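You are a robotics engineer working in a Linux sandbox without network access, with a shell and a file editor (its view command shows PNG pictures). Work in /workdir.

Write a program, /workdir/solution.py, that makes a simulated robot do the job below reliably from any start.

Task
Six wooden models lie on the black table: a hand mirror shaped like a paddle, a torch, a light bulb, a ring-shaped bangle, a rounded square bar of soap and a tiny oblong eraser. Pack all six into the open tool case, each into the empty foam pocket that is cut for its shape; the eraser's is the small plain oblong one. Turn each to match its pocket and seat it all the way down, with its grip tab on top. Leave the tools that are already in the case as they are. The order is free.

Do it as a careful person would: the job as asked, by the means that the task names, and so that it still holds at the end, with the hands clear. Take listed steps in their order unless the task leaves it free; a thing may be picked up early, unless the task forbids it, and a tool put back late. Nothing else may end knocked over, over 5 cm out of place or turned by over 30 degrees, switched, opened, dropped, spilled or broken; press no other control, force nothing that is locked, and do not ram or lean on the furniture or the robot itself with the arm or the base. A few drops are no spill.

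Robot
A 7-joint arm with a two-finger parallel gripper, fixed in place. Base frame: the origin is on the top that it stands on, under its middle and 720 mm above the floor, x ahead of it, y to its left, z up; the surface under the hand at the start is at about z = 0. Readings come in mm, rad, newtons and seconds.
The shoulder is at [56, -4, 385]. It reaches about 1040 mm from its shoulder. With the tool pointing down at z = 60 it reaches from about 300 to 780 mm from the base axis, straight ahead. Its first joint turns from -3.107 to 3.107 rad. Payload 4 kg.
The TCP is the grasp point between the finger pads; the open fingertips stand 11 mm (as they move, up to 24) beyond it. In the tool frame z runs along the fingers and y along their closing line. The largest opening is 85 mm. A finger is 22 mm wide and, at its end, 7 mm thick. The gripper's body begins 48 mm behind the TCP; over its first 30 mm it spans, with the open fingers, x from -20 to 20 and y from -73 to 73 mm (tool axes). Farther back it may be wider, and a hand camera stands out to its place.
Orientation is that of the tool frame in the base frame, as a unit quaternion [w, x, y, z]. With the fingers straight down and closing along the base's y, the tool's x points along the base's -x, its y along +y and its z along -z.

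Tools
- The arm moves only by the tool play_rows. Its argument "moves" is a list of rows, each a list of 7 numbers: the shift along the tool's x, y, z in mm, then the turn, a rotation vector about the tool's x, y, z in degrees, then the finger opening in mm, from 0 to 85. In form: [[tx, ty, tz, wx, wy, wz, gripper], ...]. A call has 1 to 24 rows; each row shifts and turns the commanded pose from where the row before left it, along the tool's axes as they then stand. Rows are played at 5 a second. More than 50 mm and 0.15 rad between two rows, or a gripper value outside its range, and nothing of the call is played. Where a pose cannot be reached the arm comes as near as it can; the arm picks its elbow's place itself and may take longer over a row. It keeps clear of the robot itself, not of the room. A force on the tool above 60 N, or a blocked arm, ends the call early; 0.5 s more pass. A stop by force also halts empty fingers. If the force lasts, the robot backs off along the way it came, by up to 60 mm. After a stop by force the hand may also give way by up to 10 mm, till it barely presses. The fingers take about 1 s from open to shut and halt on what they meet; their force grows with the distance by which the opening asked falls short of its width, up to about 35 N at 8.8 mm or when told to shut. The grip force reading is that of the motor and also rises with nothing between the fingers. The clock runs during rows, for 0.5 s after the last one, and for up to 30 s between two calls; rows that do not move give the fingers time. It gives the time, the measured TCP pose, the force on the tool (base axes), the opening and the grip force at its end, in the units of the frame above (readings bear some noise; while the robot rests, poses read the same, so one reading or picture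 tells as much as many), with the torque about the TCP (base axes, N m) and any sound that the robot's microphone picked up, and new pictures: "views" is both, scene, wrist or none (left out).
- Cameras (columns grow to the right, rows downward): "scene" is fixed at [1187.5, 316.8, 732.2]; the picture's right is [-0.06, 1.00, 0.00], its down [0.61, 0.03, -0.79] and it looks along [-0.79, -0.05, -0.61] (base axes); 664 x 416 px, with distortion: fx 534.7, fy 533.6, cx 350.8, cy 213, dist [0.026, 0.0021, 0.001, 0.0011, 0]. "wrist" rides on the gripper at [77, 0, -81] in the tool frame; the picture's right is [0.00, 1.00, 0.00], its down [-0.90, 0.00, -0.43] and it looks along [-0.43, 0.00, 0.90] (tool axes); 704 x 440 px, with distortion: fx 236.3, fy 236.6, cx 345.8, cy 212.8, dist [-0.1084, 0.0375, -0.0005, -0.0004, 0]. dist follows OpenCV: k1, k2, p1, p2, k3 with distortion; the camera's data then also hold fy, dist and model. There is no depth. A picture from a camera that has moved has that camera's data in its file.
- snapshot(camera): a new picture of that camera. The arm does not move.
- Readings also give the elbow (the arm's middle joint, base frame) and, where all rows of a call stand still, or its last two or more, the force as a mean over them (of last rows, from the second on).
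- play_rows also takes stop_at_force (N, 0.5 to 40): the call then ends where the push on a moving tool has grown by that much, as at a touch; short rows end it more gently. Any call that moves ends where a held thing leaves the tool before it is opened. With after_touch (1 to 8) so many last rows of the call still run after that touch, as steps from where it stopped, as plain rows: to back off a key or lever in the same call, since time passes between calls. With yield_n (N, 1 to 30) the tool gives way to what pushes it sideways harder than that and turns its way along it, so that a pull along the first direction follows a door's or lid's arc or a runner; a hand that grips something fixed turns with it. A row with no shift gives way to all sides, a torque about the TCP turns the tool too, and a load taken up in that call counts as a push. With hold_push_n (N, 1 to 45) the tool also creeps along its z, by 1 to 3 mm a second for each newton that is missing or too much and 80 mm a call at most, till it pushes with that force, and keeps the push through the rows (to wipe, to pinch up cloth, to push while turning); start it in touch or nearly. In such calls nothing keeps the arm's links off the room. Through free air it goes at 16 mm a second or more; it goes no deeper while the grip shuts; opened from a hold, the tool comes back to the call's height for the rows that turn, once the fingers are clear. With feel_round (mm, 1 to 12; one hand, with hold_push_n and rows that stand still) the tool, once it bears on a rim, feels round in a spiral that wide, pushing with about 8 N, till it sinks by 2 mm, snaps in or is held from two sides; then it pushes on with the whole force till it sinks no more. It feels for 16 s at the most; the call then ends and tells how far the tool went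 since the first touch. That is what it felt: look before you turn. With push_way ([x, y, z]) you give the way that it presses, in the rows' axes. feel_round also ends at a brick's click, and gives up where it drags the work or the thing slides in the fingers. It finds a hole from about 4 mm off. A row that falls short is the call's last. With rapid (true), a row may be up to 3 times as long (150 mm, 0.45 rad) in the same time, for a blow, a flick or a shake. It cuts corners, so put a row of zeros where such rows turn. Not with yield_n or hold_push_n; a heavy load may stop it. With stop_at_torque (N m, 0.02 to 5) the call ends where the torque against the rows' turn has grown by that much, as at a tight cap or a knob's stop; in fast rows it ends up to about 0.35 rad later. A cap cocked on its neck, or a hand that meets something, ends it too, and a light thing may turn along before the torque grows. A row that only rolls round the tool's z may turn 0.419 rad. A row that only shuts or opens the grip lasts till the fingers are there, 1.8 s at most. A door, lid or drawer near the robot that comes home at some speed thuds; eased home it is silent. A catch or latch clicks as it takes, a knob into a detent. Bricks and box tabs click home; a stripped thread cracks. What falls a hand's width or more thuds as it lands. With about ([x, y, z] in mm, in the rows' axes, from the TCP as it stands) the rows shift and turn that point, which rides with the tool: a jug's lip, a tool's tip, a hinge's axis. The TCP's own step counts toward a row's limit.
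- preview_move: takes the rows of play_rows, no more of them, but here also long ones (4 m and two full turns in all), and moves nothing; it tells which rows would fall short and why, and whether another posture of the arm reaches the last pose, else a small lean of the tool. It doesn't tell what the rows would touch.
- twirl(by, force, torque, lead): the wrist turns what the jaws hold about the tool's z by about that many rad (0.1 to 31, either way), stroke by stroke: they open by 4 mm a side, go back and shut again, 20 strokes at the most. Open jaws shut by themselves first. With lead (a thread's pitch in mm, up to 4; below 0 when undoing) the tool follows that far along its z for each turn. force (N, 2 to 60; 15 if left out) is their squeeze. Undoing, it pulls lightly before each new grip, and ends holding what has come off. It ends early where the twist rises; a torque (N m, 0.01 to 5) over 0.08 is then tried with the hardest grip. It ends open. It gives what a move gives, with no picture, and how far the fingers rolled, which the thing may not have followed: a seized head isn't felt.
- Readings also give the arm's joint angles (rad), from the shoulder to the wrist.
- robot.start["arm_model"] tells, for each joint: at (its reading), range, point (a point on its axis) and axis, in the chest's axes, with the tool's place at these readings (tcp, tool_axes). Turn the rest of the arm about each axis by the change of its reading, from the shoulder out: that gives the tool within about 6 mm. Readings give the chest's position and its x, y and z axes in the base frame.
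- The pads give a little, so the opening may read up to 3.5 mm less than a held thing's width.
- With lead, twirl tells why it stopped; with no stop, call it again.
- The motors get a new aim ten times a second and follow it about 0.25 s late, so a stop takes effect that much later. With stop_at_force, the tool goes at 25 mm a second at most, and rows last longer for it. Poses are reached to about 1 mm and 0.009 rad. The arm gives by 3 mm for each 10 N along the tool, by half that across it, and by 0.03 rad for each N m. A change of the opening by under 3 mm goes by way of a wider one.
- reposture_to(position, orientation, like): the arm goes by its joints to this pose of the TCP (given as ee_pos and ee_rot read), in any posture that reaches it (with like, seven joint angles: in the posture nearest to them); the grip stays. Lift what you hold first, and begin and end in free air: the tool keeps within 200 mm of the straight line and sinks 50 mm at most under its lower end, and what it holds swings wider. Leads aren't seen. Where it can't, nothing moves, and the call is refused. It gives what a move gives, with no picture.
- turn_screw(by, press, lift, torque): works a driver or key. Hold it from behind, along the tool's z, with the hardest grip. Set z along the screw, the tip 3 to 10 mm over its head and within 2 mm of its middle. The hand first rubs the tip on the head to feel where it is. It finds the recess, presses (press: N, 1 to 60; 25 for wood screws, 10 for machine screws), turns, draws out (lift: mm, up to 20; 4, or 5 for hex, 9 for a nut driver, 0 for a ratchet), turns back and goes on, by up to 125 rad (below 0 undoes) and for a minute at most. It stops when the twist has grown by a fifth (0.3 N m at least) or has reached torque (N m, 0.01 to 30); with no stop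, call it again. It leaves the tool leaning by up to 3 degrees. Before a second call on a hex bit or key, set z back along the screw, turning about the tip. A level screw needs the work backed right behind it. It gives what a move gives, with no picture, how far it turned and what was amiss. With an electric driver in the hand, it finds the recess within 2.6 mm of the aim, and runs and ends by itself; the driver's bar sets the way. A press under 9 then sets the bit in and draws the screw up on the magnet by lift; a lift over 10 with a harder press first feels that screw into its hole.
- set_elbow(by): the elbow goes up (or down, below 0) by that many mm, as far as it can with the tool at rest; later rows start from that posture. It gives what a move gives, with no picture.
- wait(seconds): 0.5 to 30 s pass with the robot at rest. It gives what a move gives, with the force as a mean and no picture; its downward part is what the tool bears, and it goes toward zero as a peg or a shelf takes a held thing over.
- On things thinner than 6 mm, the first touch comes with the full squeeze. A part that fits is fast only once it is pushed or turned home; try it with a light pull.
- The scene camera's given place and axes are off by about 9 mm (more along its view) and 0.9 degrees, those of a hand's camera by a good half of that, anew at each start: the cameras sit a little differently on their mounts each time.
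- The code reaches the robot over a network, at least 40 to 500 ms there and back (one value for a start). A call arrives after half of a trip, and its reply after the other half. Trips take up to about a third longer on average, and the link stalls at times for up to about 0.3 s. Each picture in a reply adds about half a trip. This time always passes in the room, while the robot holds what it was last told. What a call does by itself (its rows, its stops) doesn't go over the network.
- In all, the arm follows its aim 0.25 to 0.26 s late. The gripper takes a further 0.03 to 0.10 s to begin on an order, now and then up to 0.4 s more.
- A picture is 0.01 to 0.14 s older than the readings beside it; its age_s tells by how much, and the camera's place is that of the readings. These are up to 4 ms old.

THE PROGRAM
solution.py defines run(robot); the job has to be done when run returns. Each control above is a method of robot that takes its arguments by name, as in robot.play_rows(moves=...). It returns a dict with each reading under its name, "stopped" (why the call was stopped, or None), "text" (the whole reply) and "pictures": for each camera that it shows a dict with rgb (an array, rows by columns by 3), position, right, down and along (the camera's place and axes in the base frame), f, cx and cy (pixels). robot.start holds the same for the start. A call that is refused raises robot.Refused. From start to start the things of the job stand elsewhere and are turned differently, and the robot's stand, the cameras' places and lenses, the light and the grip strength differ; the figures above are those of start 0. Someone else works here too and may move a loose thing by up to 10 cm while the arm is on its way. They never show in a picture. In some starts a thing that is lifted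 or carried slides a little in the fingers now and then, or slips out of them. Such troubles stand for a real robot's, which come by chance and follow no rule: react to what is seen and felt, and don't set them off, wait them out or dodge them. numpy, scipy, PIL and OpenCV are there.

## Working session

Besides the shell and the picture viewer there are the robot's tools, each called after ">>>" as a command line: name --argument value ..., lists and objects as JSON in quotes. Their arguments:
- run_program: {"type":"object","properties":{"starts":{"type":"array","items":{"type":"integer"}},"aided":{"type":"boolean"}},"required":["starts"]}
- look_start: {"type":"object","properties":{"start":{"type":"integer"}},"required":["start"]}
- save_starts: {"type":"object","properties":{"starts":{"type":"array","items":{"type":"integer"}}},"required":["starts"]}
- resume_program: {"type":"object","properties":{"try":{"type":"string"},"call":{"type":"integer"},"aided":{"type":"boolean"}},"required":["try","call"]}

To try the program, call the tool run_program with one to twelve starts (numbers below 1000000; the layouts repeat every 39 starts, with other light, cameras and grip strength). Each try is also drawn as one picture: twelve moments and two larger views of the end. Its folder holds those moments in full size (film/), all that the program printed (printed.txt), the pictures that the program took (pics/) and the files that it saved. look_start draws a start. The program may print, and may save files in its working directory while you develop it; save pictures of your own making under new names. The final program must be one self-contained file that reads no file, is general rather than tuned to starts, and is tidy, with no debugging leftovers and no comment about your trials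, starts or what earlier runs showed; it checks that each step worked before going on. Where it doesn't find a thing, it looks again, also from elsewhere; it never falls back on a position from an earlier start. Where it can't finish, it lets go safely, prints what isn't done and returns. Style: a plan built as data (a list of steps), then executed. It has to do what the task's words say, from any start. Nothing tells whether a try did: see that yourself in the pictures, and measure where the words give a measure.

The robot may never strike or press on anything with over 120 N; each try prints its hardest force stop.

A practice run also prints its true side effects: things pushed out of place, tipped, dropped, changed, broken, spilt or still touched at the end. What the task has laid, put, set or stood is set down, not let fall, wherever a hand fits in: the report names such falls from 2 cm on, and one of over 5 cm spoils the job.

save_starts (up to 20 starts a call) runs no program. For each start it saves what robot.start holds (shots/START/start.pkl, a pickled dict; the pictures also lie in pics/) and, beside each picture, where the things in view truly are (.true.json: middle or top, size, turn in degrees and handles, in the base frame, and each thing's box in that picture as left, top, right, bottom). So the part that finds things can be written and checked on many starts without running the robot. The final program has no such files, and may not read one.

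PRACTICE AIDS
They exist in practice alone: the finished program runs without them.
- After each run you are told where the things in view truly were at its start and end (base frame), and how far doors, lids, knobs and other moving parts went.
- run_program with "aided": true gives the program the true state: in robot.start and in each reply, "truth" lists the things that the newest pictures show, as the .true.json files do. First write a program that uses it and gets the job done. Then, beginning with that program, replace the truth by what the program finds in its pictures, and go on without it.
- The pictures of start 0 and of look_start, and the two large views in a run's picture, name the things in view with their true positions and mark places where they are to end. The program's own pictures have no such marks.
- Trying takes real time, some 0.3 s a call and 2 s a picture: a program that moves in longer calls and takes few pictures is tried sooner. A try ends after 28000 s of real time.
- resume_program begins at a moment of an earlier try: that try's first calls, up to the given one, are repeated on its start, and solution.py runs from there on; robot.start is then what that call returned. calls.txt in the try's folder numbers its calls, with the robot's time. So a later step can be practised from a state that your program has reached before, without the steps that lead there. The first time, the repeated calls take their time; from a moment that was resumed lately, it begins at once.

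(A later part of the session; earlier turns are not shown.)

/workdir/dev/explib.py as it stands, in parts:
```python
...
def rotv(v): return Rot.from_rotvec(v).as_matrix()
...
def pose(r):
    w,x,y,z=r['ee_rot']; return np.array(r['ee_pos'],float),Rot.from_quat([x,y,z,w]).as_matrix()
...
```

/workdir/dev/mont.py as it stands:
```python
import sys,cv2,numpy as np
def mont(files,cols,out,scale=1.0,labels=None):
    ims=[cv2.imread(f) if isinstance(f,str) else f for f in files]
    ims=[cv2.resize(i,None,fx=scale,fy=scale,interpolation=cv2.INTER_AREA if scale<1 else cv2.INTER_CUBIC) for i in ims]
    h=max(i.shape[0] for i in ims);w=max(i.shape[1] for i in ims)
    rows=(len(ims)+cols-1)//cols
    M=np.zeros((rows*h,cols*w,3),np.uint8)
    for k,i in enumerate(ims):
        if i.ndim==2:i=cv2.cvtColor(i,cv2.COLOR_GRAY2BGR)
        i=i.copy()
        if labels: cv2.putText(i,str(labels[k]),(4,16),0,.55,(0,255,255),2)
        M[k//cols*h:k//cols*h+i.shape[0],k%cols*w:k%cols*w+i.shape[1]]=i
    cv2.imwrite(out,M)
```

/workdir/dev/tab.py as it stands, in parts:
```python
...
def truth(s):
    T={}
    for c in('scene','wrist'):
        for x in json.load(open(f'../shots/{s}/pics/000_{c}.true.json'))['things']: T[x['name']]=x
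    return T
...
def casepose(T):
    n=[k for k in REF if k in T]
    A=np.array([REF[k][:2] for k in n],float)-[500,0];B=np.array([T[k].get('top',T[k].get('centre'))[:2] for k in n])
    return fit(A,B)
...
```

>>> run_program --starts '[19]' --aided true

```text
start 19: the program ran to its end; ended at 85 s after 77 calls; force stops 0; side effects: none; picture: runs/003_start19/film.png
truly, at the start (base frame, mm): wooden hand mirror middle [379.0, 330.0, 18.0], turned -82.0 degrees; mirror pocket top [877.0, -178.0, 189.0], turned 45.0 degrees; wooden bangle middle [186.0, -230.0, 16.0], turned 62.0 degrees; bangle pocket top [805.0, -117.0, 191.0], turned 105.0 degrees; wooden eraser middle [204.0, 227.0, 16.0], turned 143.0 degrees; eraser pocket top [778.0, -206.0, 193.0], turned -45.0 degrees; wooden soap bar middle [453.0, 111.0, 20.0], turned -58.0 degrees; soap pocket top [870.0, -49.0, 185.0], turned -45.0 degrees; wooden light bulb middle [402.0, 19.0, 38.0], turned -130.0 degrees; bulb pocket top [807.0, 1.0, 165.0], turned -83.0 degrees; wooden torch middle [535.0, 480.0, 29.0], turned -84.0 degrees; torch pocket top [803.0, 105.0, 173.0], turned -135.0 degrees; near case latch middle [500.0, -29.0, 168.0], turned to 176.0 degrees (shut 0.0, open 176.0); wooden screwdriver middle [616.0, -84.0, 205.0], turned -135.0 degrees; large wooden spanner middle [676.0, -127.0, 211.0], turned 46.0 degrees; near stay arm middle [659.0, -393.0, 262.0], turned to -0.0 degrees (shut -4.0, open 175.0)
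truly, at the end (base frame, mm): wooden hand mirror middle [379.0, 330.0, 18.0], turned -82.0 degrees; mirror pocket top [877.0, -178.0, 189.0], turned 45.0 degrees; bangle pocket top [805.0, -117.0, 191.0], turned 105.0 degrees; wooden eraser middle [204.0, 227.0, 16.0], turned 143.0 degrees; eraser pocket top [778.0, -206.0, 193.0], turned -45.0 degrees; wooden soap bar middle [453.0, 111.0, 20.0], turned -58.0 degrees; soap pocket top [870.0, -49.0, 185.0], turned -45.0 degrees; wooden light bulb middle [402.0, 19.0, 38.0], turned -130.0 degrees; bulb pocket top [807.0, 1.0, 165.0], turned -83.0 degrees; wooden torch middle [535.0, 480.0, 29.0], turned -84.0 degrees; torch pocket top [803.0, 105.0, 173.0], turned -135.0 degrees; large wooden spanner middle [676.0, -127.0, 211.0], turned 46.0 degrees; wooden screwdriver middle [616.0, -84.0, 205.0], turned -135.0 degrees; tool case middle [806.0, -81.0, 135.0], turned -45.0 degrees; wooden perfume bottle middle [714.0, -280.0, 209.0], turned 137.0 degrees; perfume bottle cap middle [741.0, -307.0, 197.0], turned 135.0 degrees
truly, parts that move: near case latch turns from 0 (shut) to 176 (open) degrees: 176 at the start, 176 to 176 on the way, 176 at the end; near stay arm turns from -4 (shut) to 175 (open) degrees: -0 at the start, -0 to -0 on the way, -0 at the end; far case latch turns from 0 (shut) to 176 (open) degrees: 176 at the start, 176 to 176 on the way, 176 at the end
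r [-23.3 114.3  -0.6] [-0.19 -0.18 19.85] q [0.148, 1.258, 1.724, 0.539, -1.534, 1.911, -3.068] F [-0.1, -0.7, 0.0]
{'stopped': None, 'text': 'would fall short: row 1 (row 1: joint 7 at its end (1 is at the shoulder); short by 298.0 mm and 0.0 rad; no clear posture reaches the last pose from here)', 'would fall short': 'row 1 (row 1: joint 7 at its end (1 is at the shoulder); short by 298.0 mm and 0.0 rad; no clear posture reaches the last pose from here)', 'truth': [{'name': 'wooden hand mirror', 'centre': [379.0, 330.0, 18.0], 'size': [260.0, 104.0, 36.0], 'yaw': -82.0, 'tilt': 0, 'foot_top_z': [0.0, 36.0]}, {'name': 'mirror pocket', 'top': [877.0, -178.0, 189.0], 'size': [266.0, 110.0], 'yaw': 45.0}, {'name': 'bangle pocket', 'top': [805.0, -117.0, 191.0], 'size': [74.0, 85.0], 'yaw': 105.0}, {'name': 'wooden eraser', 'centre': [204.0, 227.0, 16.0], 'size': [40.0, 24.0, 31.0], 'yaw': 143.0, 'tilt': 0, 'foot_top_z': [0.0, 31.0]}, {'name': 'eraser pocket', 'top': [778.0, -206.0, 193.0], 'size': [46.0, 30.0], 'yaw': -45.0}, {'name': 'wooden soap bar', 'centre': [453.0, 111.0, 20.0], 'size': [62.0, 62.0, 39.0], 'yaw': -58.0, 'tilt': 0, 'foot_top_z': [0.0, 39.0]}, {'name': 'soap pocket', 'top': [870.0, -49.0, 185.0], 'size': [68.0, 68.0], 'yaw': -45.0}, {'name': 'wooden light bulb', 'centre': [402.0, 19.0, 38.0], 'size': [88.0, 56.0, 77.0], 'yaw': -130.0, 'tilt': 2, 'foot_top_z': [-1.0, 78.0]}, {'name': 'bulb pocket', 'top': [807.0, 1.0, 165.0], 'size': [96.0, 62.0], 'yaw': -83.0}, {'name': 'wooden torch', 'centre': [535.0, 480.0, 29.0], 'size': [200.0, 53.0, 58.0], 'yaw': -84.0, 'tilt': 0, 'foot_top_z': [0.0, 58.0]}, {'name': 'torch pocket', 'top': [803.0, 105.0, 173.0], 'size': [204.0, 59.0], 'yaw': -135.0}, {'name': 'large wooden spanner', 'centre': [676.0, -127.0, 211.0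], 'size': [261.0, 67.0, 37.0], 'yaw': 46.0, 'tilt': 0, 'foot_top_z': [193.0, 230.0]}, {'name': 'wooden screwdriver', 'centre': [616.0, -84.0, 205.0], 'size': [217.0, 41.0, 53.0], 'yaw': -135.0, 'tilt': 0, 'foot_top_z': [179.0, 232.0]}, {'name': 'tool case', 'centre': [806.0, -81.0, 135.0], 'size': [512.0, 680.0, 171.0], 'yaw': -45.0, 'tilt': 0, 'foot_top_z': [50.0, 221.0]}, {'name': 'wooden perfume bottle', 'centre': [714.0, -280.0, 209.0], 'size': [48.0, 94.0, 83.0], 'yaw': 137.0, 'tilt': 90, 'foot_top_z': [185.0, 233.0]}, {'name': 'perfume bottle cap', 'centre': [741.0, -307.0, 197.0], 'size': [24.0, 24.0, 19.0], 'yaw': 135.0, 'tilt': 90, 'foot_top_z': [185.0, 208.0]}], 'pictures': {}}
```

```bash
cd /workdir; ls runs/003_start19 runs/003_start19/pics | head -30; cut -c1-260 runs/003_start19/printed.txt | head -90; head -5 runs/003_start19/calls.txt | cut -c1-200
```

```text
runs/003_start19:
calls.txt
film
film.png
log.pkl
pics
printed.txt
solution.py

runs/003_start19/pics:
000_scene.json
000_scene.png
000_wrist.json
000_wrist.png
005_wrist.json
005_wrist.png
007_wrist.json
007_wrist.png
009_wrist.json
009_wrist.png
012_wrist.json
012_wrist.png
017_wrist.json
017_wrist.png
020_wrist.json
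020_wrist.png
022_wrist.json
022_wrist.png
024_wrist.json
024_wrist.png
<class 'list'> ['wooden hand mirror', 'mirror pocket', 'wooden bangle', 'bangle pocket', 'wooden eraser', 'eraser pocket', 'wooden soap bar', 'soap pocket', 'wooden light bulb', 'bulb pocket', 'wooden torch', 'torch pocket', 'near case latch', 'wooden screwdri
go t 0.8 err [-0.1 -0.1  0. ] [0. 0. 0.] q [0.215, 0.253, 0.827, 1.349, -0.185, 1.62, -2.553] F [0.1, 0.6, 0.0]
go t 4.7 err [ 0.8 -0.6 -0.6] [-0.19  0.17  0.03] q [1.038, 0.578, 0.389, 1.52, -0.234, 1.093, -2.955] F [-0.1, 0.3, -0.3]
go t 6.8 err [-0.6  3.  -0.1] [-0.11 -0.04  0.03] q [1.023, 0.878, 0.367, 1.595, -0.417, 0.747, -2.826] F [-0.1, 0.0, -0.3]
taken ['stopped', 'text', 'taken', 'truth', 'pictures']
time_s: 6.8
ee_pos: [420.8, 375.4, 109.9]
ee_rot: [0.0, -0.383, 0.924, -0.001]
wrist_force: [-0.1, 0.0, -0.3]
ft_torque: [-0.01, 0.0, 0.01]
finger_gap: 85.1
finger_force: 0.0
joint angles: [1.023, 0.878, 0.367, 1.595, -0.417, 0.747, -2.826]
elbow: [231.3, 275.7, 651.0]
joints allow a turn about the tool's z of: [0.698, -6.283]
chest position: [-0.2, 0.2, 384.7]
chest axes: [[1.0, 0.0, 0.0], [0.0, 1.0, 0.0], [0.0, 0.0, 1.0]]
go t 8.9 err [ 0. -1.  1.] [ 0.24 -0.27  0.03] q [1.026, 0.745, 0.332, 1.937, -0.452, 0.527, -2.738] F [0.2, -1.2, 0.3]
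go t 10.9 err [1.9 0.9 0.6] [ 0.06  0.15 -0.08] q [1.264, 0.867, 0.496, 1.682, -0.571, 0.742, -2.843] F [-1.2, 0.0, 0.6]
go t 13.1 err [-1.3 -0.1 -2. ] [ 0.06  0.15 -0.08] q [0.932, 0.86, 0.473, 1.702, -0.555, 0.717, -2.529] F [0.9, 1.0, 0.9]
go t 15.3 err [ 0.3 -1.4  0.3] [0. 0. 0.] q [1.023, 0.599, 0.628, 1.552, -0.379, 1.117, -2.667] F [0.7, 0.2, -0.3]
go t 18.8 err [-5.8 -9.8  2. ] [-0.08 -0.41 -0.23] q [0.855, 1.223, 0.899, 0.178, -0.853, 1.801, -3.07] F [-0.9, 0.5, -0.1]
go t 21.5 err [-2.8  0.3 -0.5] [0.17 0.19 0.28] q [0.874, 1.511, 1.45, 0.164, -1.447, 1.609, -3.061] F [-0.1, 0.2, 0.8]
go t 24.0 err [ 1.2  2.2 -1.9] [-0.15  0.06 -0.08] q [1.232, 1.464, 1.47, 1.016, -1.424, 1.545, -2.581] F [0.6, -0.7, -0.4]
go t 25.3 err [ 1.2  0.5 -0.2] [-0.45  0.19 -0.18] q [1.136, 1.492, 1.461, 0.52, -1.433, 1.59, -2.981] F [-0.2, 0.1, 0.1]
go t 27.5 err [-0.9  0.5  1.2] [ 0.09 -0.21  0.28] q [0.937, 1.484, 1.445, 0.579, -1.419, 1.573, -2.714] F [-0.9, -0.8, -0.1]
go t 30.0 err [ 1.7 -1.9 -1.5] [0.57 0.11 0.11] q [0.705, 1.271, 1.438, 0.045, -1.433, 1.857, -3.009] F [-0.7, 0.4, -0.2]
go t 34.3 err [1.7 1.3 2.7] [-0.17 -0.19  0.03] q [1.963, 1.059, 1.995, 2.142, -0.918, 1.606, -2.053] F [0.3, 0.3, -0.4]
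STOP stopped in row 3: the arm was blocked (forearm on something outside); the commanded pose is now the measured one
go t 35.3 err [-14.3  -2.6 184. ] [2.12 0.88 0.18] q [1.936, 1.086, 1.897, 2.204, -1.025, 1.548, -2.016] F [-0.5, -0.2, 0.0]
STOP stopped in row 2: the arm was blocked (forearm on something outside); the commanded pose is now the measured one
go t 37.2 err [ 41.8  58.9 167.1] [3.42 1.91 0.54] q [1.939, 1.033, 1.813, 2.257, -1.052, 1.456, -2.004] F [-0.1, -0.2, 0.1]
STOP stopped in row 3: the arm was blocked (forearm on something outside); the commanded pose is now the measured one
go t 39.1 err [ 45.1 -26.2 136.7] [ 4.53  2.25 -0.29] q [1.948, 1.031, 1.688, 2.292, -1.147, 1.365, -2.039] F [0.4, 0.5, 1.2]
go t 41.3 err [-1.3 -1.7 -0.4] [-0.04  0.11  0.03] q [1.539, 1.337, 1.347, 2.405, -1.573, 1.25, -1.517] F [-0.1, -1.2, 0.1]
go t 43.0 err [-2.4  2.   2.3] [ 0.09 -0.21  0.11] q [1.794, 0.909, 1.932, 2.197, -0.841, 1.436, -1.878] F [0.1, 0.1, 0.4]
go t 44.5 err [ 3.8 -1.6 -1.3] [-0.07  0.47  0.03] q [1.112, 0.942, 1.55, 1.724, -0.944, 1.47, -1.784] F [-0.4, -0.1, 0.7]
go t 46.1 err [-1.2  2.2  0.9] [-0.17 -0.19 -0.33] q [1.038, 1.29, 1.241, 1.84, -1.37, 1.185, -1.649] F [0.5, 0.2, -1.0]
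go t 48.1 err [ 1.9 -1.3 -1.3] [ 0.03 -0.36  0.18] q [0.991, 1.257, 1.239, 2.112, -1.461, 1.131, -1.307] F [-0.3, -0.2, 0.5]
go t 49.3 err [-0.9  0.1 -2. ] [0.02 0.26 0.03] q [1.22, 1.253, 1.222, 2.033, -1.417, 1.129, -1.634] F [0.0, -0.7, -0.8]
go t 50.6 err [ 1.8 -0.1 -0.6] [ 0.42  0.18 -0.08] q [0.92, 1.286, 1.236, 1.855, -1.375, 1.187, -1.51] F [0.7, 0.4, 0.0]
go t 52.2 err [-1.9 -0.6  0.3] [-0.27 -0.24 -0.15] q [1.019, 0.948, 1.55, 1.707, -0.958, 1.477, -1.709] F [-0.4, 1.0, 0.0]
go t 53.4 err [-0.1  2.5  0.5] [ 0.45 -0.19 -0.08] q [1.073, 0.852, 1.653, 1.969, -0.88, 1.375, -1.503] F [0.8, 0.5, -0.5]
go t 54.7 err [ 0.4 -2.9  0.7] [-0.54  0.4   0.28] q [0.932, 1.14, 1.306, 2.077, -1.283, 1.143, -1.33] F [-0.3, -0.5, 0.1]
go t 55.8 err [ 0.   1.8 -2.5] [ 0.28 -0.38  0.03] q [0.815, 1.096, 1.316, 2.313, -1.367, 1.079, -0.97] F [-0.1, 0.5, -0.2]
go t 57.0 err [-2.3 -1.3  1.6] [-0.62 -0.01 -0.08] q [1.134, 1.087, 1.325, 2.307, -1.337, 1.07, -1.307] F [0.5, 0.5, -0.1]
go t 58.4 err [ 0.3  1.  -1.2] [ 0.17  0.19 -0.23] q [0.963, 1.171, 1.281, 1.909, -1.265, 1.189, -1.532] F [-0.4, 0.2, 0.3]
go t 59.9 err [ 0.1 -1.8  2.8] [-0.02 -0.26 -0.  ] q [1.054, 0.908, 1.545, 1.754, -0.922, 1.438, -1.714] F [0.1, 0.0, 0.1]
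go t 63.0 err [ 2.1 -2.6 -3.4] [0.35 0.21 0.11] q [0.03, 0.789, 1.775, 2.162, -0.803, 1.297, -1.925] F [-0.3, 0.2, -1.1]
go t 64.9 err [-0.3 -0.1  0.1] [ 0.1  -0.05  0.21] q [-0.269, 1.194, 1.196, 2.306, -1.518, 1.051, -1.541] F [-0.8, -0.4, 0.5]
go t 66.8 err [ 13.2 -14.    0.3] [-0.36  0.04 -0.3 ] q [-0.403, 1.038, 0.977, 2.534, -1.724, 0.803, -1.203] F [0.2, -0.7, -0.6]
go t 68.7 err [-2.8  1.   1.5] [0.36 0.21 0.21] q [-0.347, 0.848, 0.604, 2.4, -1.574, 0.443, -1.676] F [-0.4, 0.4, 0.6]
go t 70.9 err [ 0.3 -1.1  1.7] [ 0.   -0.26  0.37] q [-0.773, 0.908, 0.759, 2.32, -1.459, 0.581, -1.288] F [1.0, 0.2, 0.5]
go t 73.2 err [ 0.4  2.7 -0.9] [-0.21  0.1  -0.15] q [0.047, 0.401, 1.829, 1.883, -0.4, 1.381, -2.145] F [0.1, -0.5, -0.1]
go t 76.8 err [ 2. -2.  0.] [ 0.23  0.11 -0.46] q [0.195, 0.998, 1.253, 0.644, -0.983, 1.854, -2.709] F [-0.4, -0.3, -0.4]
go t 79.5 err [-48.4  -1.9   0. ] [ 0.05 -0.36 11.17] q [0.044, 1.119, 1.578, 0.267, -1.452, 2.002, -3.047] F [0.2, -0.6, 0.0]
go t 80.9 err [-0.  -0.7 -0.7] [0.02 0.11 0.3 ] q [0.208, 1.199, 1.604, 0.846, -1.306, 1.84, -2.805] F [-0.9, -1.0, 1.2]
go t 82.3 err [-39.9 -42.4  -1.7] [-0.21  0.15 -0.17] q [0.147, 1.248, 1.672, 0.541, -1.48, 1.901, -3.067] F [0.3, 1.4, -0.3]
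go t 83.2 err [ -52.4 -136.    -0.9] [-0.23  0.04  0.42] q [0.152, 1.271, 1.773, 0.541, -1.581, 1.93, -3.067] F [0.0, -0.8, -0.2]
go t 84.1 err [-94.   47.4  -1.3] [-0.25 -0.05 10.42] q [0.155, 1.257, 1.716, 0.543, -1.524, 1.909, -3.063] F [-0.5, -0.2, -0.1]
go t 85.1 err [-23.3 114.3  -0.6] [-0.19 -0.18 19.85] q [0.148, 1.258, 1.724, 0.539, -1.534, 1.911, -3.068] F [-0.1, -0.7, 0.0]
{'stopped': None, 'text': 'would fall short: row 1 (row 1: joint 7 at its end (1 is at the shoulder); short by 298.0 mm and 0.0 rad; no clear posture reaches the last pose from here)', 'would fall short': 'row 1 (row 1: joint 7 at its end (1 is at the shoulder
1 0.8 s play_rows
2 4.7 s play_rows
3 6.8 s play_rows
4 6.8 s snapshot
5 8.9 s play_rows
```

```bash
cd /workdir/dev; cat > ld.py <<'E'
import pickle,cv2,numpy as np
def load(run):
    L=pickle.load(open(f'../runs/{run}/log.pkl','rb'))
    for t,r in L:
        for p in (r.get('pictures') or {}).values():
            if 'png' in p: p['rgb']=cv2.imdecode(p.pop('png'),1)
    return L
E
python -c "
from ld import *
from mont import mont
L=load('003_start19')
def proj(p,P):
    d=np.array(P)-p['position'];x=d@p['right']/(d@p['along']);y=d@p['down']/(d@p['along']);r=x*x+y*y;k=1+p['dist'][0]*r+p['dist'][1]*r*r
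    return p['cx']+p['f']*x*k,p['cy']+p['fy']*y*k
ims=[]
for t,r in L:
    if t.startswith('wooden'):
        p=r['pictures']['wrist'];T={x['name']:x for x in r['truth']}
        u,v=proj(p,T[t]['centre']);h={'wooden hand mirror':190,'wooden torch':170,'wooden eraser':60}.get(t,95)
        M=np.array([[240/h,0,240-u*240/h],[0,240/h,180-v*240/h]])
        ims.append(cv2.warpAffine(p['rgb'][...,::-1],M,(480,360),flags=cv2.INTER_CUBIC))
mont(ims,4,'m1.png')
mont([r['pictures'].get('wrist',r['pictures'].get('scene'))['rgb'][...,::-1] for t,r in L if t=='case'],3,'m2.png',.94)
"
```

```text
(no output)
```

View /workdir/dev/m1.png

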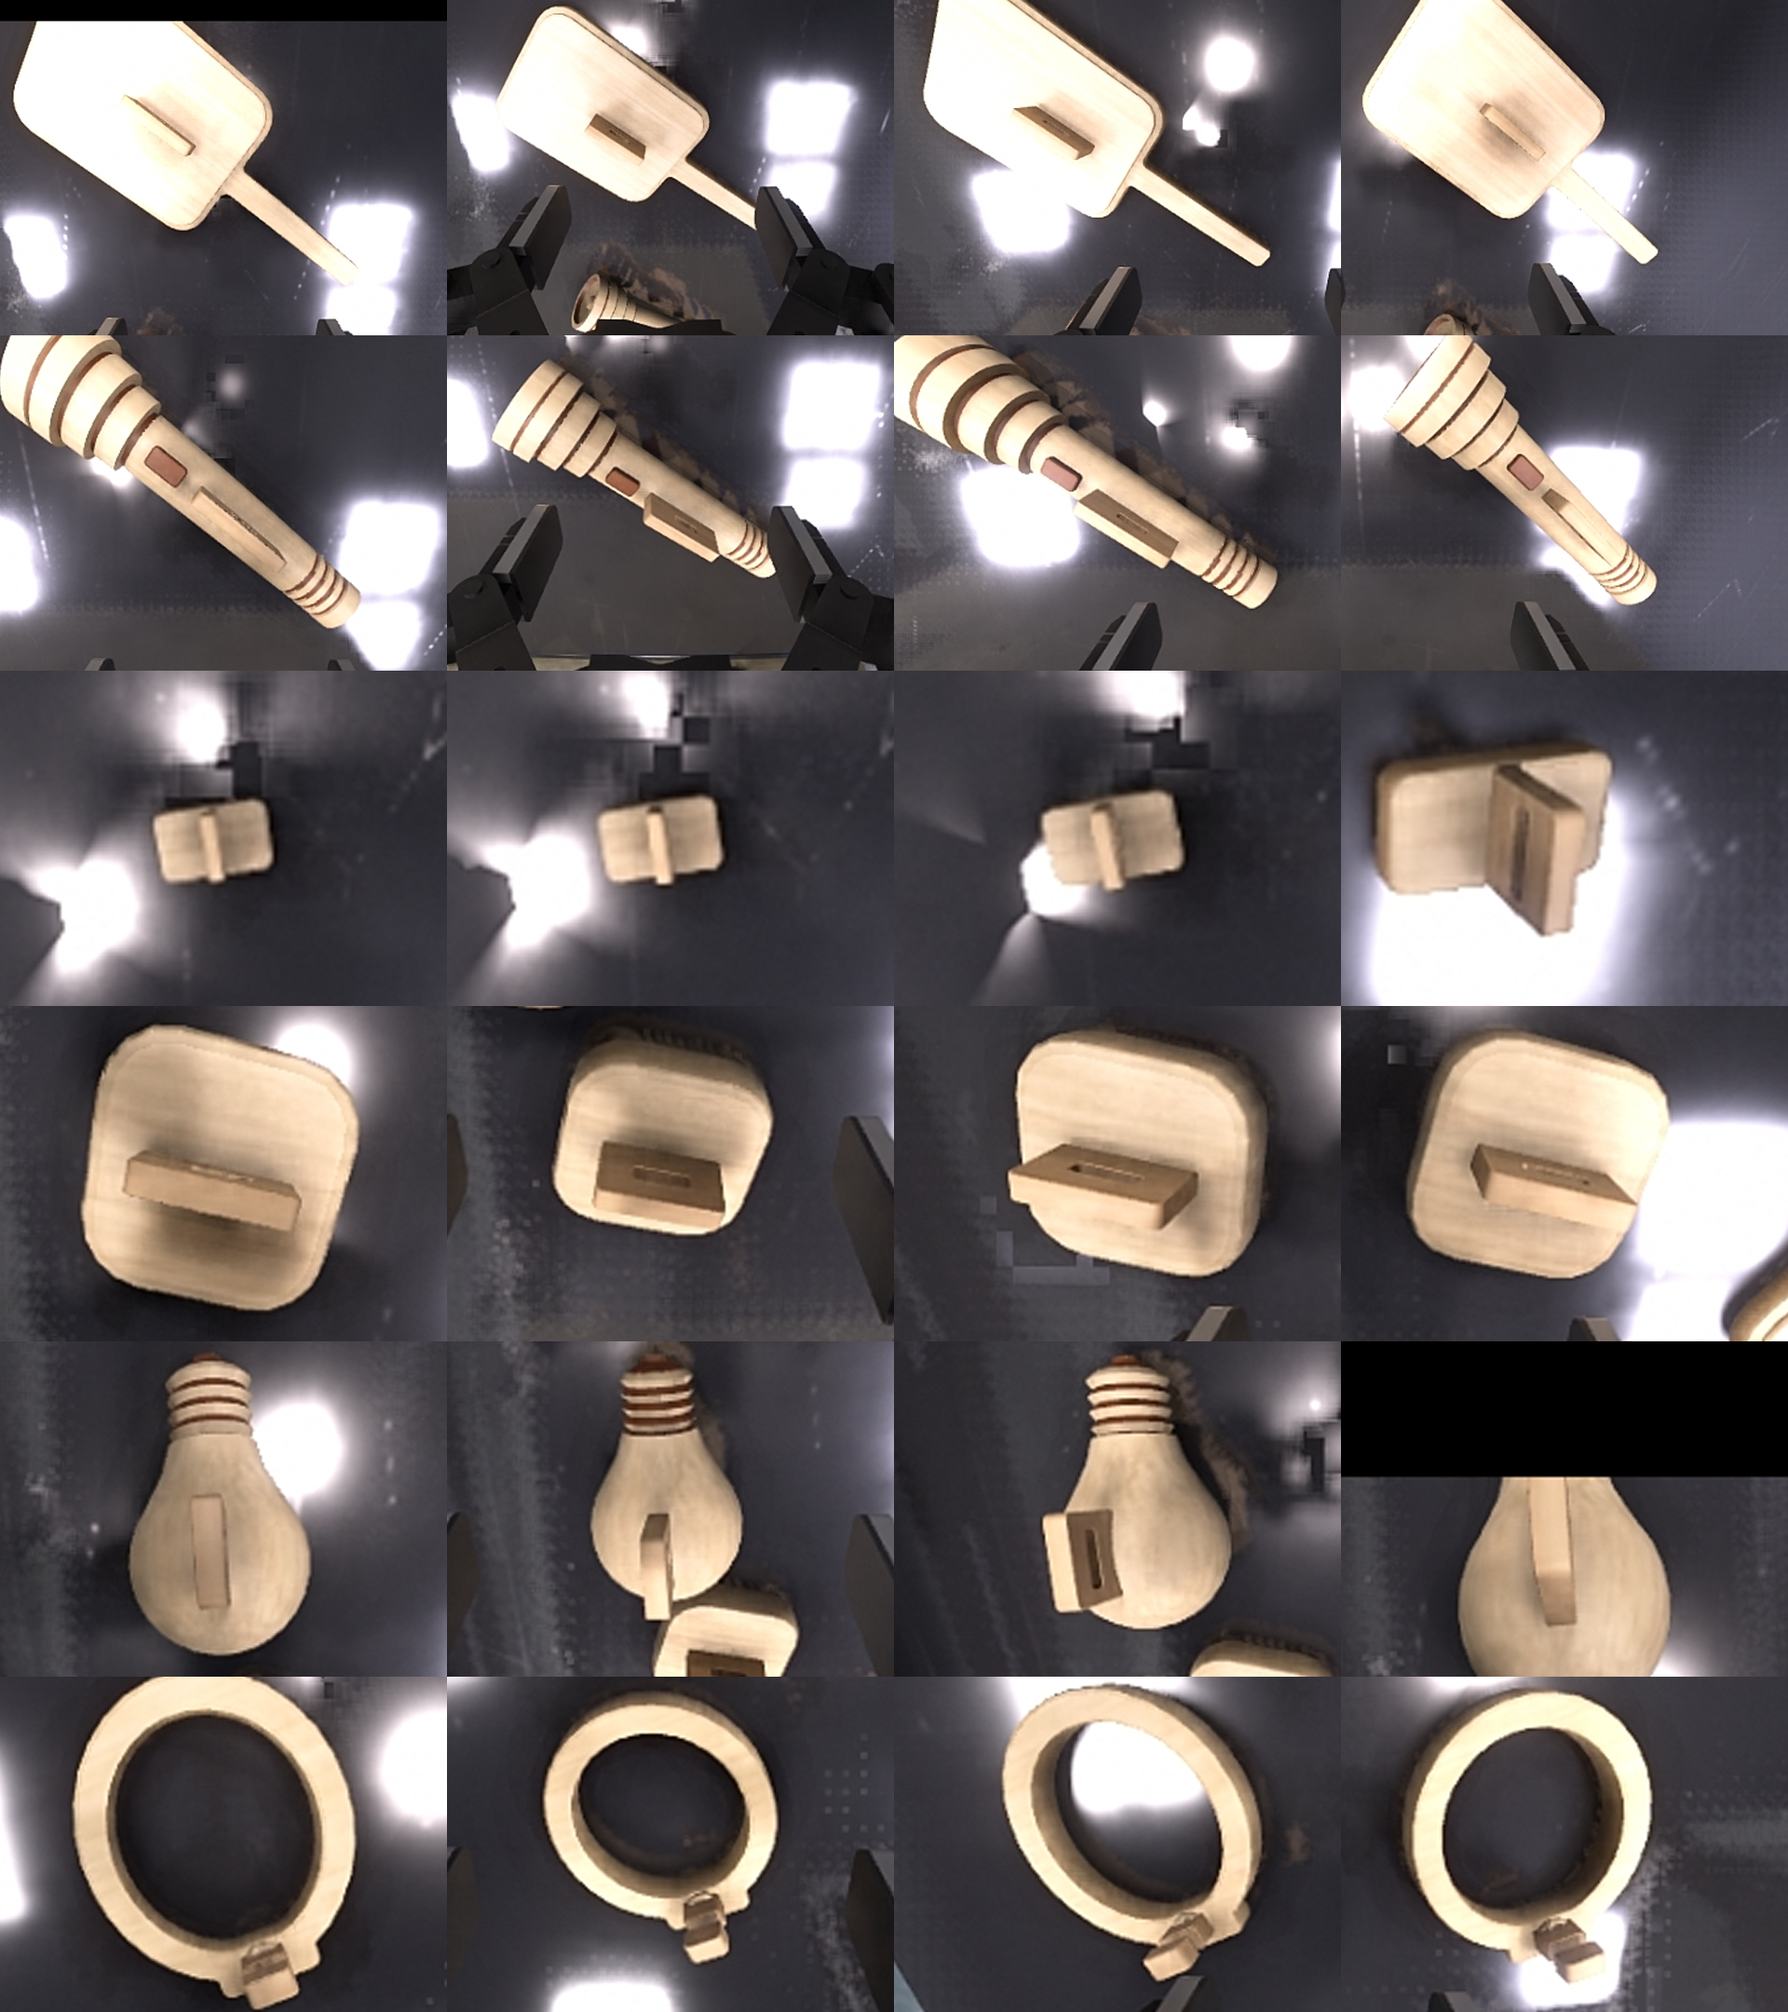

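View /workdir/dev/m2.png

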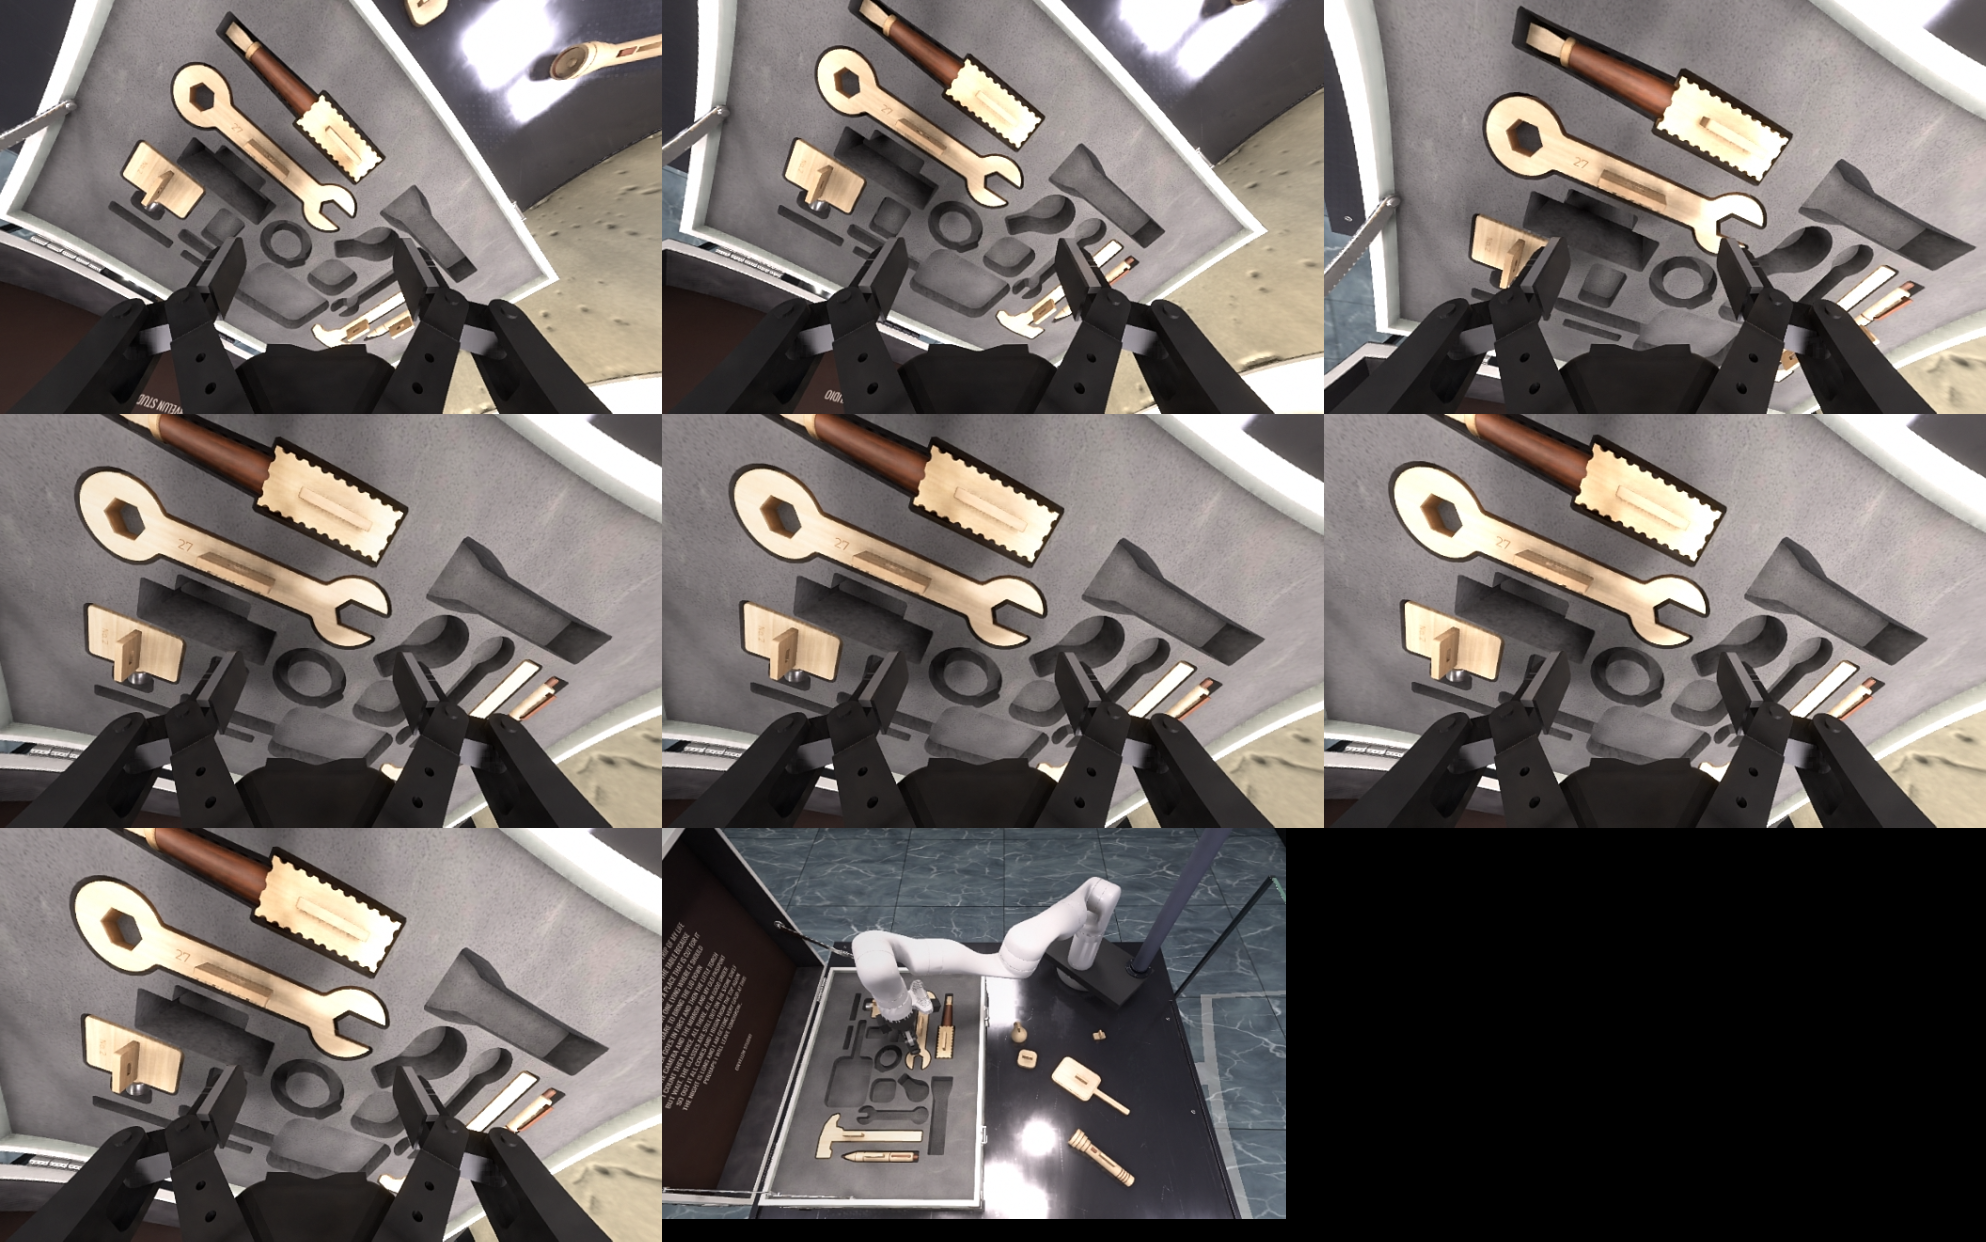

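```bash
cd /workdir/dev; cat > chk.py <<'E'
from ld import *
from explib import *
np.set_printoptions(suppress=True,linewidth=200,precision=2)
L=load('003_start19');am=L[0][1]['arm_model']
def fk(q,am,chest):
    R=np.eye(3);t=np.zeros(3)
    for a,p,d in zip(am['axis'],am['point'],np.array(q)-am['at']):
        a=np.array(a)/np.linalg.norm(a);Q=rotv(a*d);t=t+R@(p-Q@p);R=R@Q
    return t+R@am['tcp']+chest,R@np.array(am['tool_axes']).T
last=None
for t,r in L:
    if 'ee_pos' in r: last=r
    if 'wrist' in (r.get('pictures') or {}):
        p=r['pictures']['wrist'];P,R=pose(last)
        C=np.array([p['right'],p['down'],p['along']]).T
        f,F=fk(last['joint angles'],am,np.array(last['chest position']))
        print(t[:14].ljust(14),R.T@(p['position']-P),(R.T@C[:,2]*100),'| fk-ee',f-P,np.degrees(Rot.from_matrix(F@R.T).as_rotvec()),'| cam in fk',F.T@(p['position']-f),p['age_s'])
import pickle
for s in range(10):
    d=pickle.load(open(f'../shots/{s}/start.pkl','rb'));a=d['arm_model'];P,R=pose(d);p=d['pictures']['wrist']
    F=np.array(a['tool_axes']).T;f=np.array(a['tcp'])+d['chest position'];C=np.array([p['right'],p['down'],p['along']]).T
    print(s,f-P,R.T@(p['position']-P),F.T@(p['position']-f),(F.T@C*100).ravel(),(np.array(a['at'])-d['joint angles'])*1000)
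E
python chk.py | awk 'NR%2==1 || NR>32'
```

```text
start          [ 76.8   1.2 -81.9] [-43.04  -0.11  90.26] | fk-ee [-0.42  0.66 -0.32] [0.03 0.09 0.09] | cam in fk [ 76.51   0.71 -82.1 ] 0.074
wooden hand mi [ 75.85   0.71 -81.78] [-42.81  -0.2   90.38] | fk-ee [ 0.35 -0.08 -0.21] [-0.08  0.02 -0.04] | cam in fk [ 76.15   0.89 -81.89] 0.086
wooden hand mi [ 76.1    1.17 -81.71] [-42.84  -0.21  90.35] | fk-ee [-0.04  0.77  0.21] [-0.01 -0.1   0.06] | cam in fk [ 76.54   0.56 -81.58] 0.09
wooden torch   [ 75.81   0.73 -81.9 ] [-42.8   -0.08  90.38] | fk-ee [-0.29  0.45  0.26] [-0.05  0.09  0.  ] | cam in fk [ 76.05   0.24 -81.52] 0.096
wooden torch   [ 76.34   1.24 -82.08] [-43.01   0.02  90.27] | fk-ee [-0.89  0.17 -0.81] [-0.    0.13  0.02] | cam in fk [ 75.97   0.65 -82.76] 0.091
wooden eraser  [ 76.22   0.89 -81.67] [-43.02  -0.23  90.27] | fk-ee [-0.98 -0.05 -0.16] [-0.05 -0.01 -0.02] | cam in fk [ 75.54   0.16 -81.83] 0.082
wooden eraser  [ 76.16   0.59 -81.56] [-42.97  -0.05  90.3 ] | fk-ee [-0.29  0.02 -0.55] [ 0.02  0.05 -0.05] | cam in fk [ 76.     0.38 -82.09] 0.089
wooden soap ba [ 76.26   0.61 -81.57] [-42.98   0.01  90.3 ] | fk-ee [-0.66  0.45 -0.56] [0.08 0.04 0.07] | cam in fk [ 76.07   0.04 -82.16] 0.094
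wooden soap ba [ 76.61   0.43 -82.23] [-42.72  -0.25  90.41] | fk-ee [-0.4   0.31  0.54] [-0.03  0.06 -0.02] | cam in fk [ 76.64  -0.08 -81.61] 0.103
wooden light b [ 75.7    0.93 -82.02] [-42.73  -0.26  90.41] | fk-ee [0.06 0.51 0.03] [-0.07 -0.01 -0.04] | cam in fk [ 76.16   0.49 -81.94] 0.086
wooden light b [ 75.83   0.63 -81.77] [-43.06  -0.1   90.26] | fk-ee [-0.05  0.35  0.26] [ 0.1  -0.03  0.08] | cam in fk [ 75.91   0.53 -81.63] 0.078
wooden bangle  [ 77.95   0.68 -81.85] [-43.03  -0.02  90.26] | fk-ee [-0.3   0.82 -0.07] [0.06 0.05 0.04] | cam in fk [ 77.23   0.46 -81.81] 0.072
wooden bangle  [ 77.44   0.96 -82.01] [-43.01  -0.19  90.28] | fk-ee [-0.32  0.51  0.08] [ 0.07  0.06 -0.05] | cam in fk [ 76.97   0.82 -81.81] 0.096
case           [ 77.16   1.6  -82.15] [-43.06  -0.3   90.26] | fk-ee [-0.5   0.31  0.41] [-0.07  0.04 -0.11] | cam in fk [ 76.67   1.11 -81.7 ] 0.084
case           [ 77.22   1.36 -81.81] [-43.    -0.03  90.28] | fk-ee [-0.43  0.83 -0.62] [0.04 0.13 0.02] | cam in fk [ 76.73   0.76 -82.24] 0.103
case           [ 77.75   1.05 -81.51] [-43.16  -0.05  90.21] | fk-ee [-0.52  0.65 -0.14] [ 0.04 -0.06  0.05] | cam in fk [ 76.98   0.76 -81.71] 0.099
0 [-0.1  0.4  0. ] [ 76.2    0.05 -81.6 ] [ 76.04  -0.24 -81.65] [  0.09 -90.31 -42.94 100.     0.07   0.05  -0.01 -42.94  90.31] [ 0.66  1.02  0.65 -0.45  0.61 -0.68 -0.42]
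1 [0.  0.1 0.1] [ 75.9   0.3 -81.8] [ 75.9    0.19 -81.7 ] [ -0.21 -90.3  -42.98 100.    -0.24   0.01  -0.12 -42.98  90.3 ] [-0.74  0.65 -1.19 -0.34  0.35  0.28 -0.2 ]
2 [ 0.  -0.5  0. ] [ 76.1  -1.  -81.8] [ 76.1   -0.48 -81.8 ] [ -0.03 -90.34 -42.88 100.    -0.12   0.15  -0.18 -42.88  90.34] [-0.64  0.43  1.05  0.53 -0.66  0.99  0.44]
3 [0.1 0.1 0.2] [ 76.7  -0.7 -81.6] [ 76.78  -0.81 -81.42] [  0.1  -90.33 -42.89 100.     0.11  -0.01   0.05 -42.89  90.33] [-0.21 -0.75  0.82  0.37  0.39 -0.04  0.09]
4 [ 0.1 -0.1  0. ] [ 76.2   0.5 -81.7] [ 76.29   0.64 -81.71] [ -0.01 -90.21 -43.15 100.    -0.    -0.01   0.01 -43.15  90.21] [-0.3   0.03  0.94  0.71  1.19  0.13  0.95]
5 [-0.1  0.1 -0.3] [ 78.2  -0.7 -81.1] [ 78.09  -0.8  -81.41] [ -0.07 -90.28 -43.01 100.    -0.04  -0.09   0.07 -43.01  90.28] [ 0.32  0.28 -0.12 -0.17 -0.21 -0.17  1.12]
6 [-0.2  0.2  0.3] [ 77.1  -0.7 -81.9] [ 76.88  -0.88 -81.62] [  0.04 -90.22 -43.13 100.     0.04   0.02   0.01 -43.13  90.22] [-0.71 -0.54  0.23  0.59  0.68 -0.4  -0.54]
7 [ 0.1  0.3 -0.1] [ 77.2   0.6 -81.5] [ 77.29   0.29 -81.61] [ -0.09 -90.31 -42.95 100.    -0.04  -0.13   0.1  -42.95  90.31] [ 0.32  0.76 -1.31  0.82  0.56 -0.64  0.86]
8 [ 0.4 -0.3 -0.2] [ 77.8   0.  -81.3] [ 78.18   0.34 -81.52] [ -0.07 -90.27 -43.01 100.     0.01  -0.18   0.16 -43.01  90.27] [ 0.41 -0.21 -0.48  0.04 -1.1  -0.13  0.14]
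9 [-0.1  0.3 -0.2] [ 77.24   0.5  -81.75] [ 77.19   0.22 -81.9 ] [ -0.01 -90.26 -43.05 100.    -0.03   0.04  -0.05 -43.05  90.26] [-1.36  0.37 -0.55 -0.32  0.79 -0.15 -0.15]
```

```bash
cd /workdir/dev; cat > env.py <<'E'
from tab import *
import cv2
from mont import mont
def proj(p,P):
    d=np.array(P)-p['position'];z=d@p['along'];x=d@p['right']/z;y=d@p['down']/z;r=x*x+y*y;k=1+p['dist'][0]*r+p['dist'][1]*r*r
    return np.stack([p['cx']+p['f']*x*k,p['cy']+p['fy']*y*k],-1),z
def line(im,p,a,b,col):
    u,z=proj(p,np.linspace(a,b,30));u=u[z>50]
    cv2.polylines(im,[(u*1.5*16).astype(np.int32)],False,col,1,cv2.LINE_AA,4)
def box(im,p,F,lo,hi,col):
    import itertools
    V=[np.array(v) for v in itertools.product(*zip(lo,hi))]
    for i in range(8):
        for b in(1,2,4):
            if not i&b: line(im,p,F(V[i]),F(V[i|b]),col)
ims=[]
for s in (3,4,9,11):
    d=pickle.load(open(f'../shots/{s}/start.pkl','rb'));p=d['pictures']['scene'];th,R,t=casepose(truth(s))
    im=cv2.resize(p['rgb'][...,::-1],None,fx=1.5,fy=1.5,interpolation=cv2.INTER_CUBIC)
    F=lambda v:np.array([*(R@v[:2]+t),v[2]]);I=lambda v:np.array(v,float)
    box(im,p,F,(-328,-234,50),(352,272,221),(0,255,0))
    box(im,p,F,(-328,-380,221),(352,-240,735),(0,255,0))
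    box(im,p,F,(430,-100,0),(700,900,330),(0,0,255))
    box(im,p,F,(-640,-400,0),(420,930,0),(255,255,0))
    for x in(-310,336): line(im,p,F(np.array([x,-27,215])),F(np.array([x,-272,404])),(255,0,255))
    box(im,p,I,(-100,-100,80),(130,190,100),(0,255,255))
    line(im,p,I([0,160,100]),I([0,160,1000]),(0,255,255))
    ims.append(im)
mont(ims,2,'m1.png')
E
python env.py
```

```text
(no output)
```

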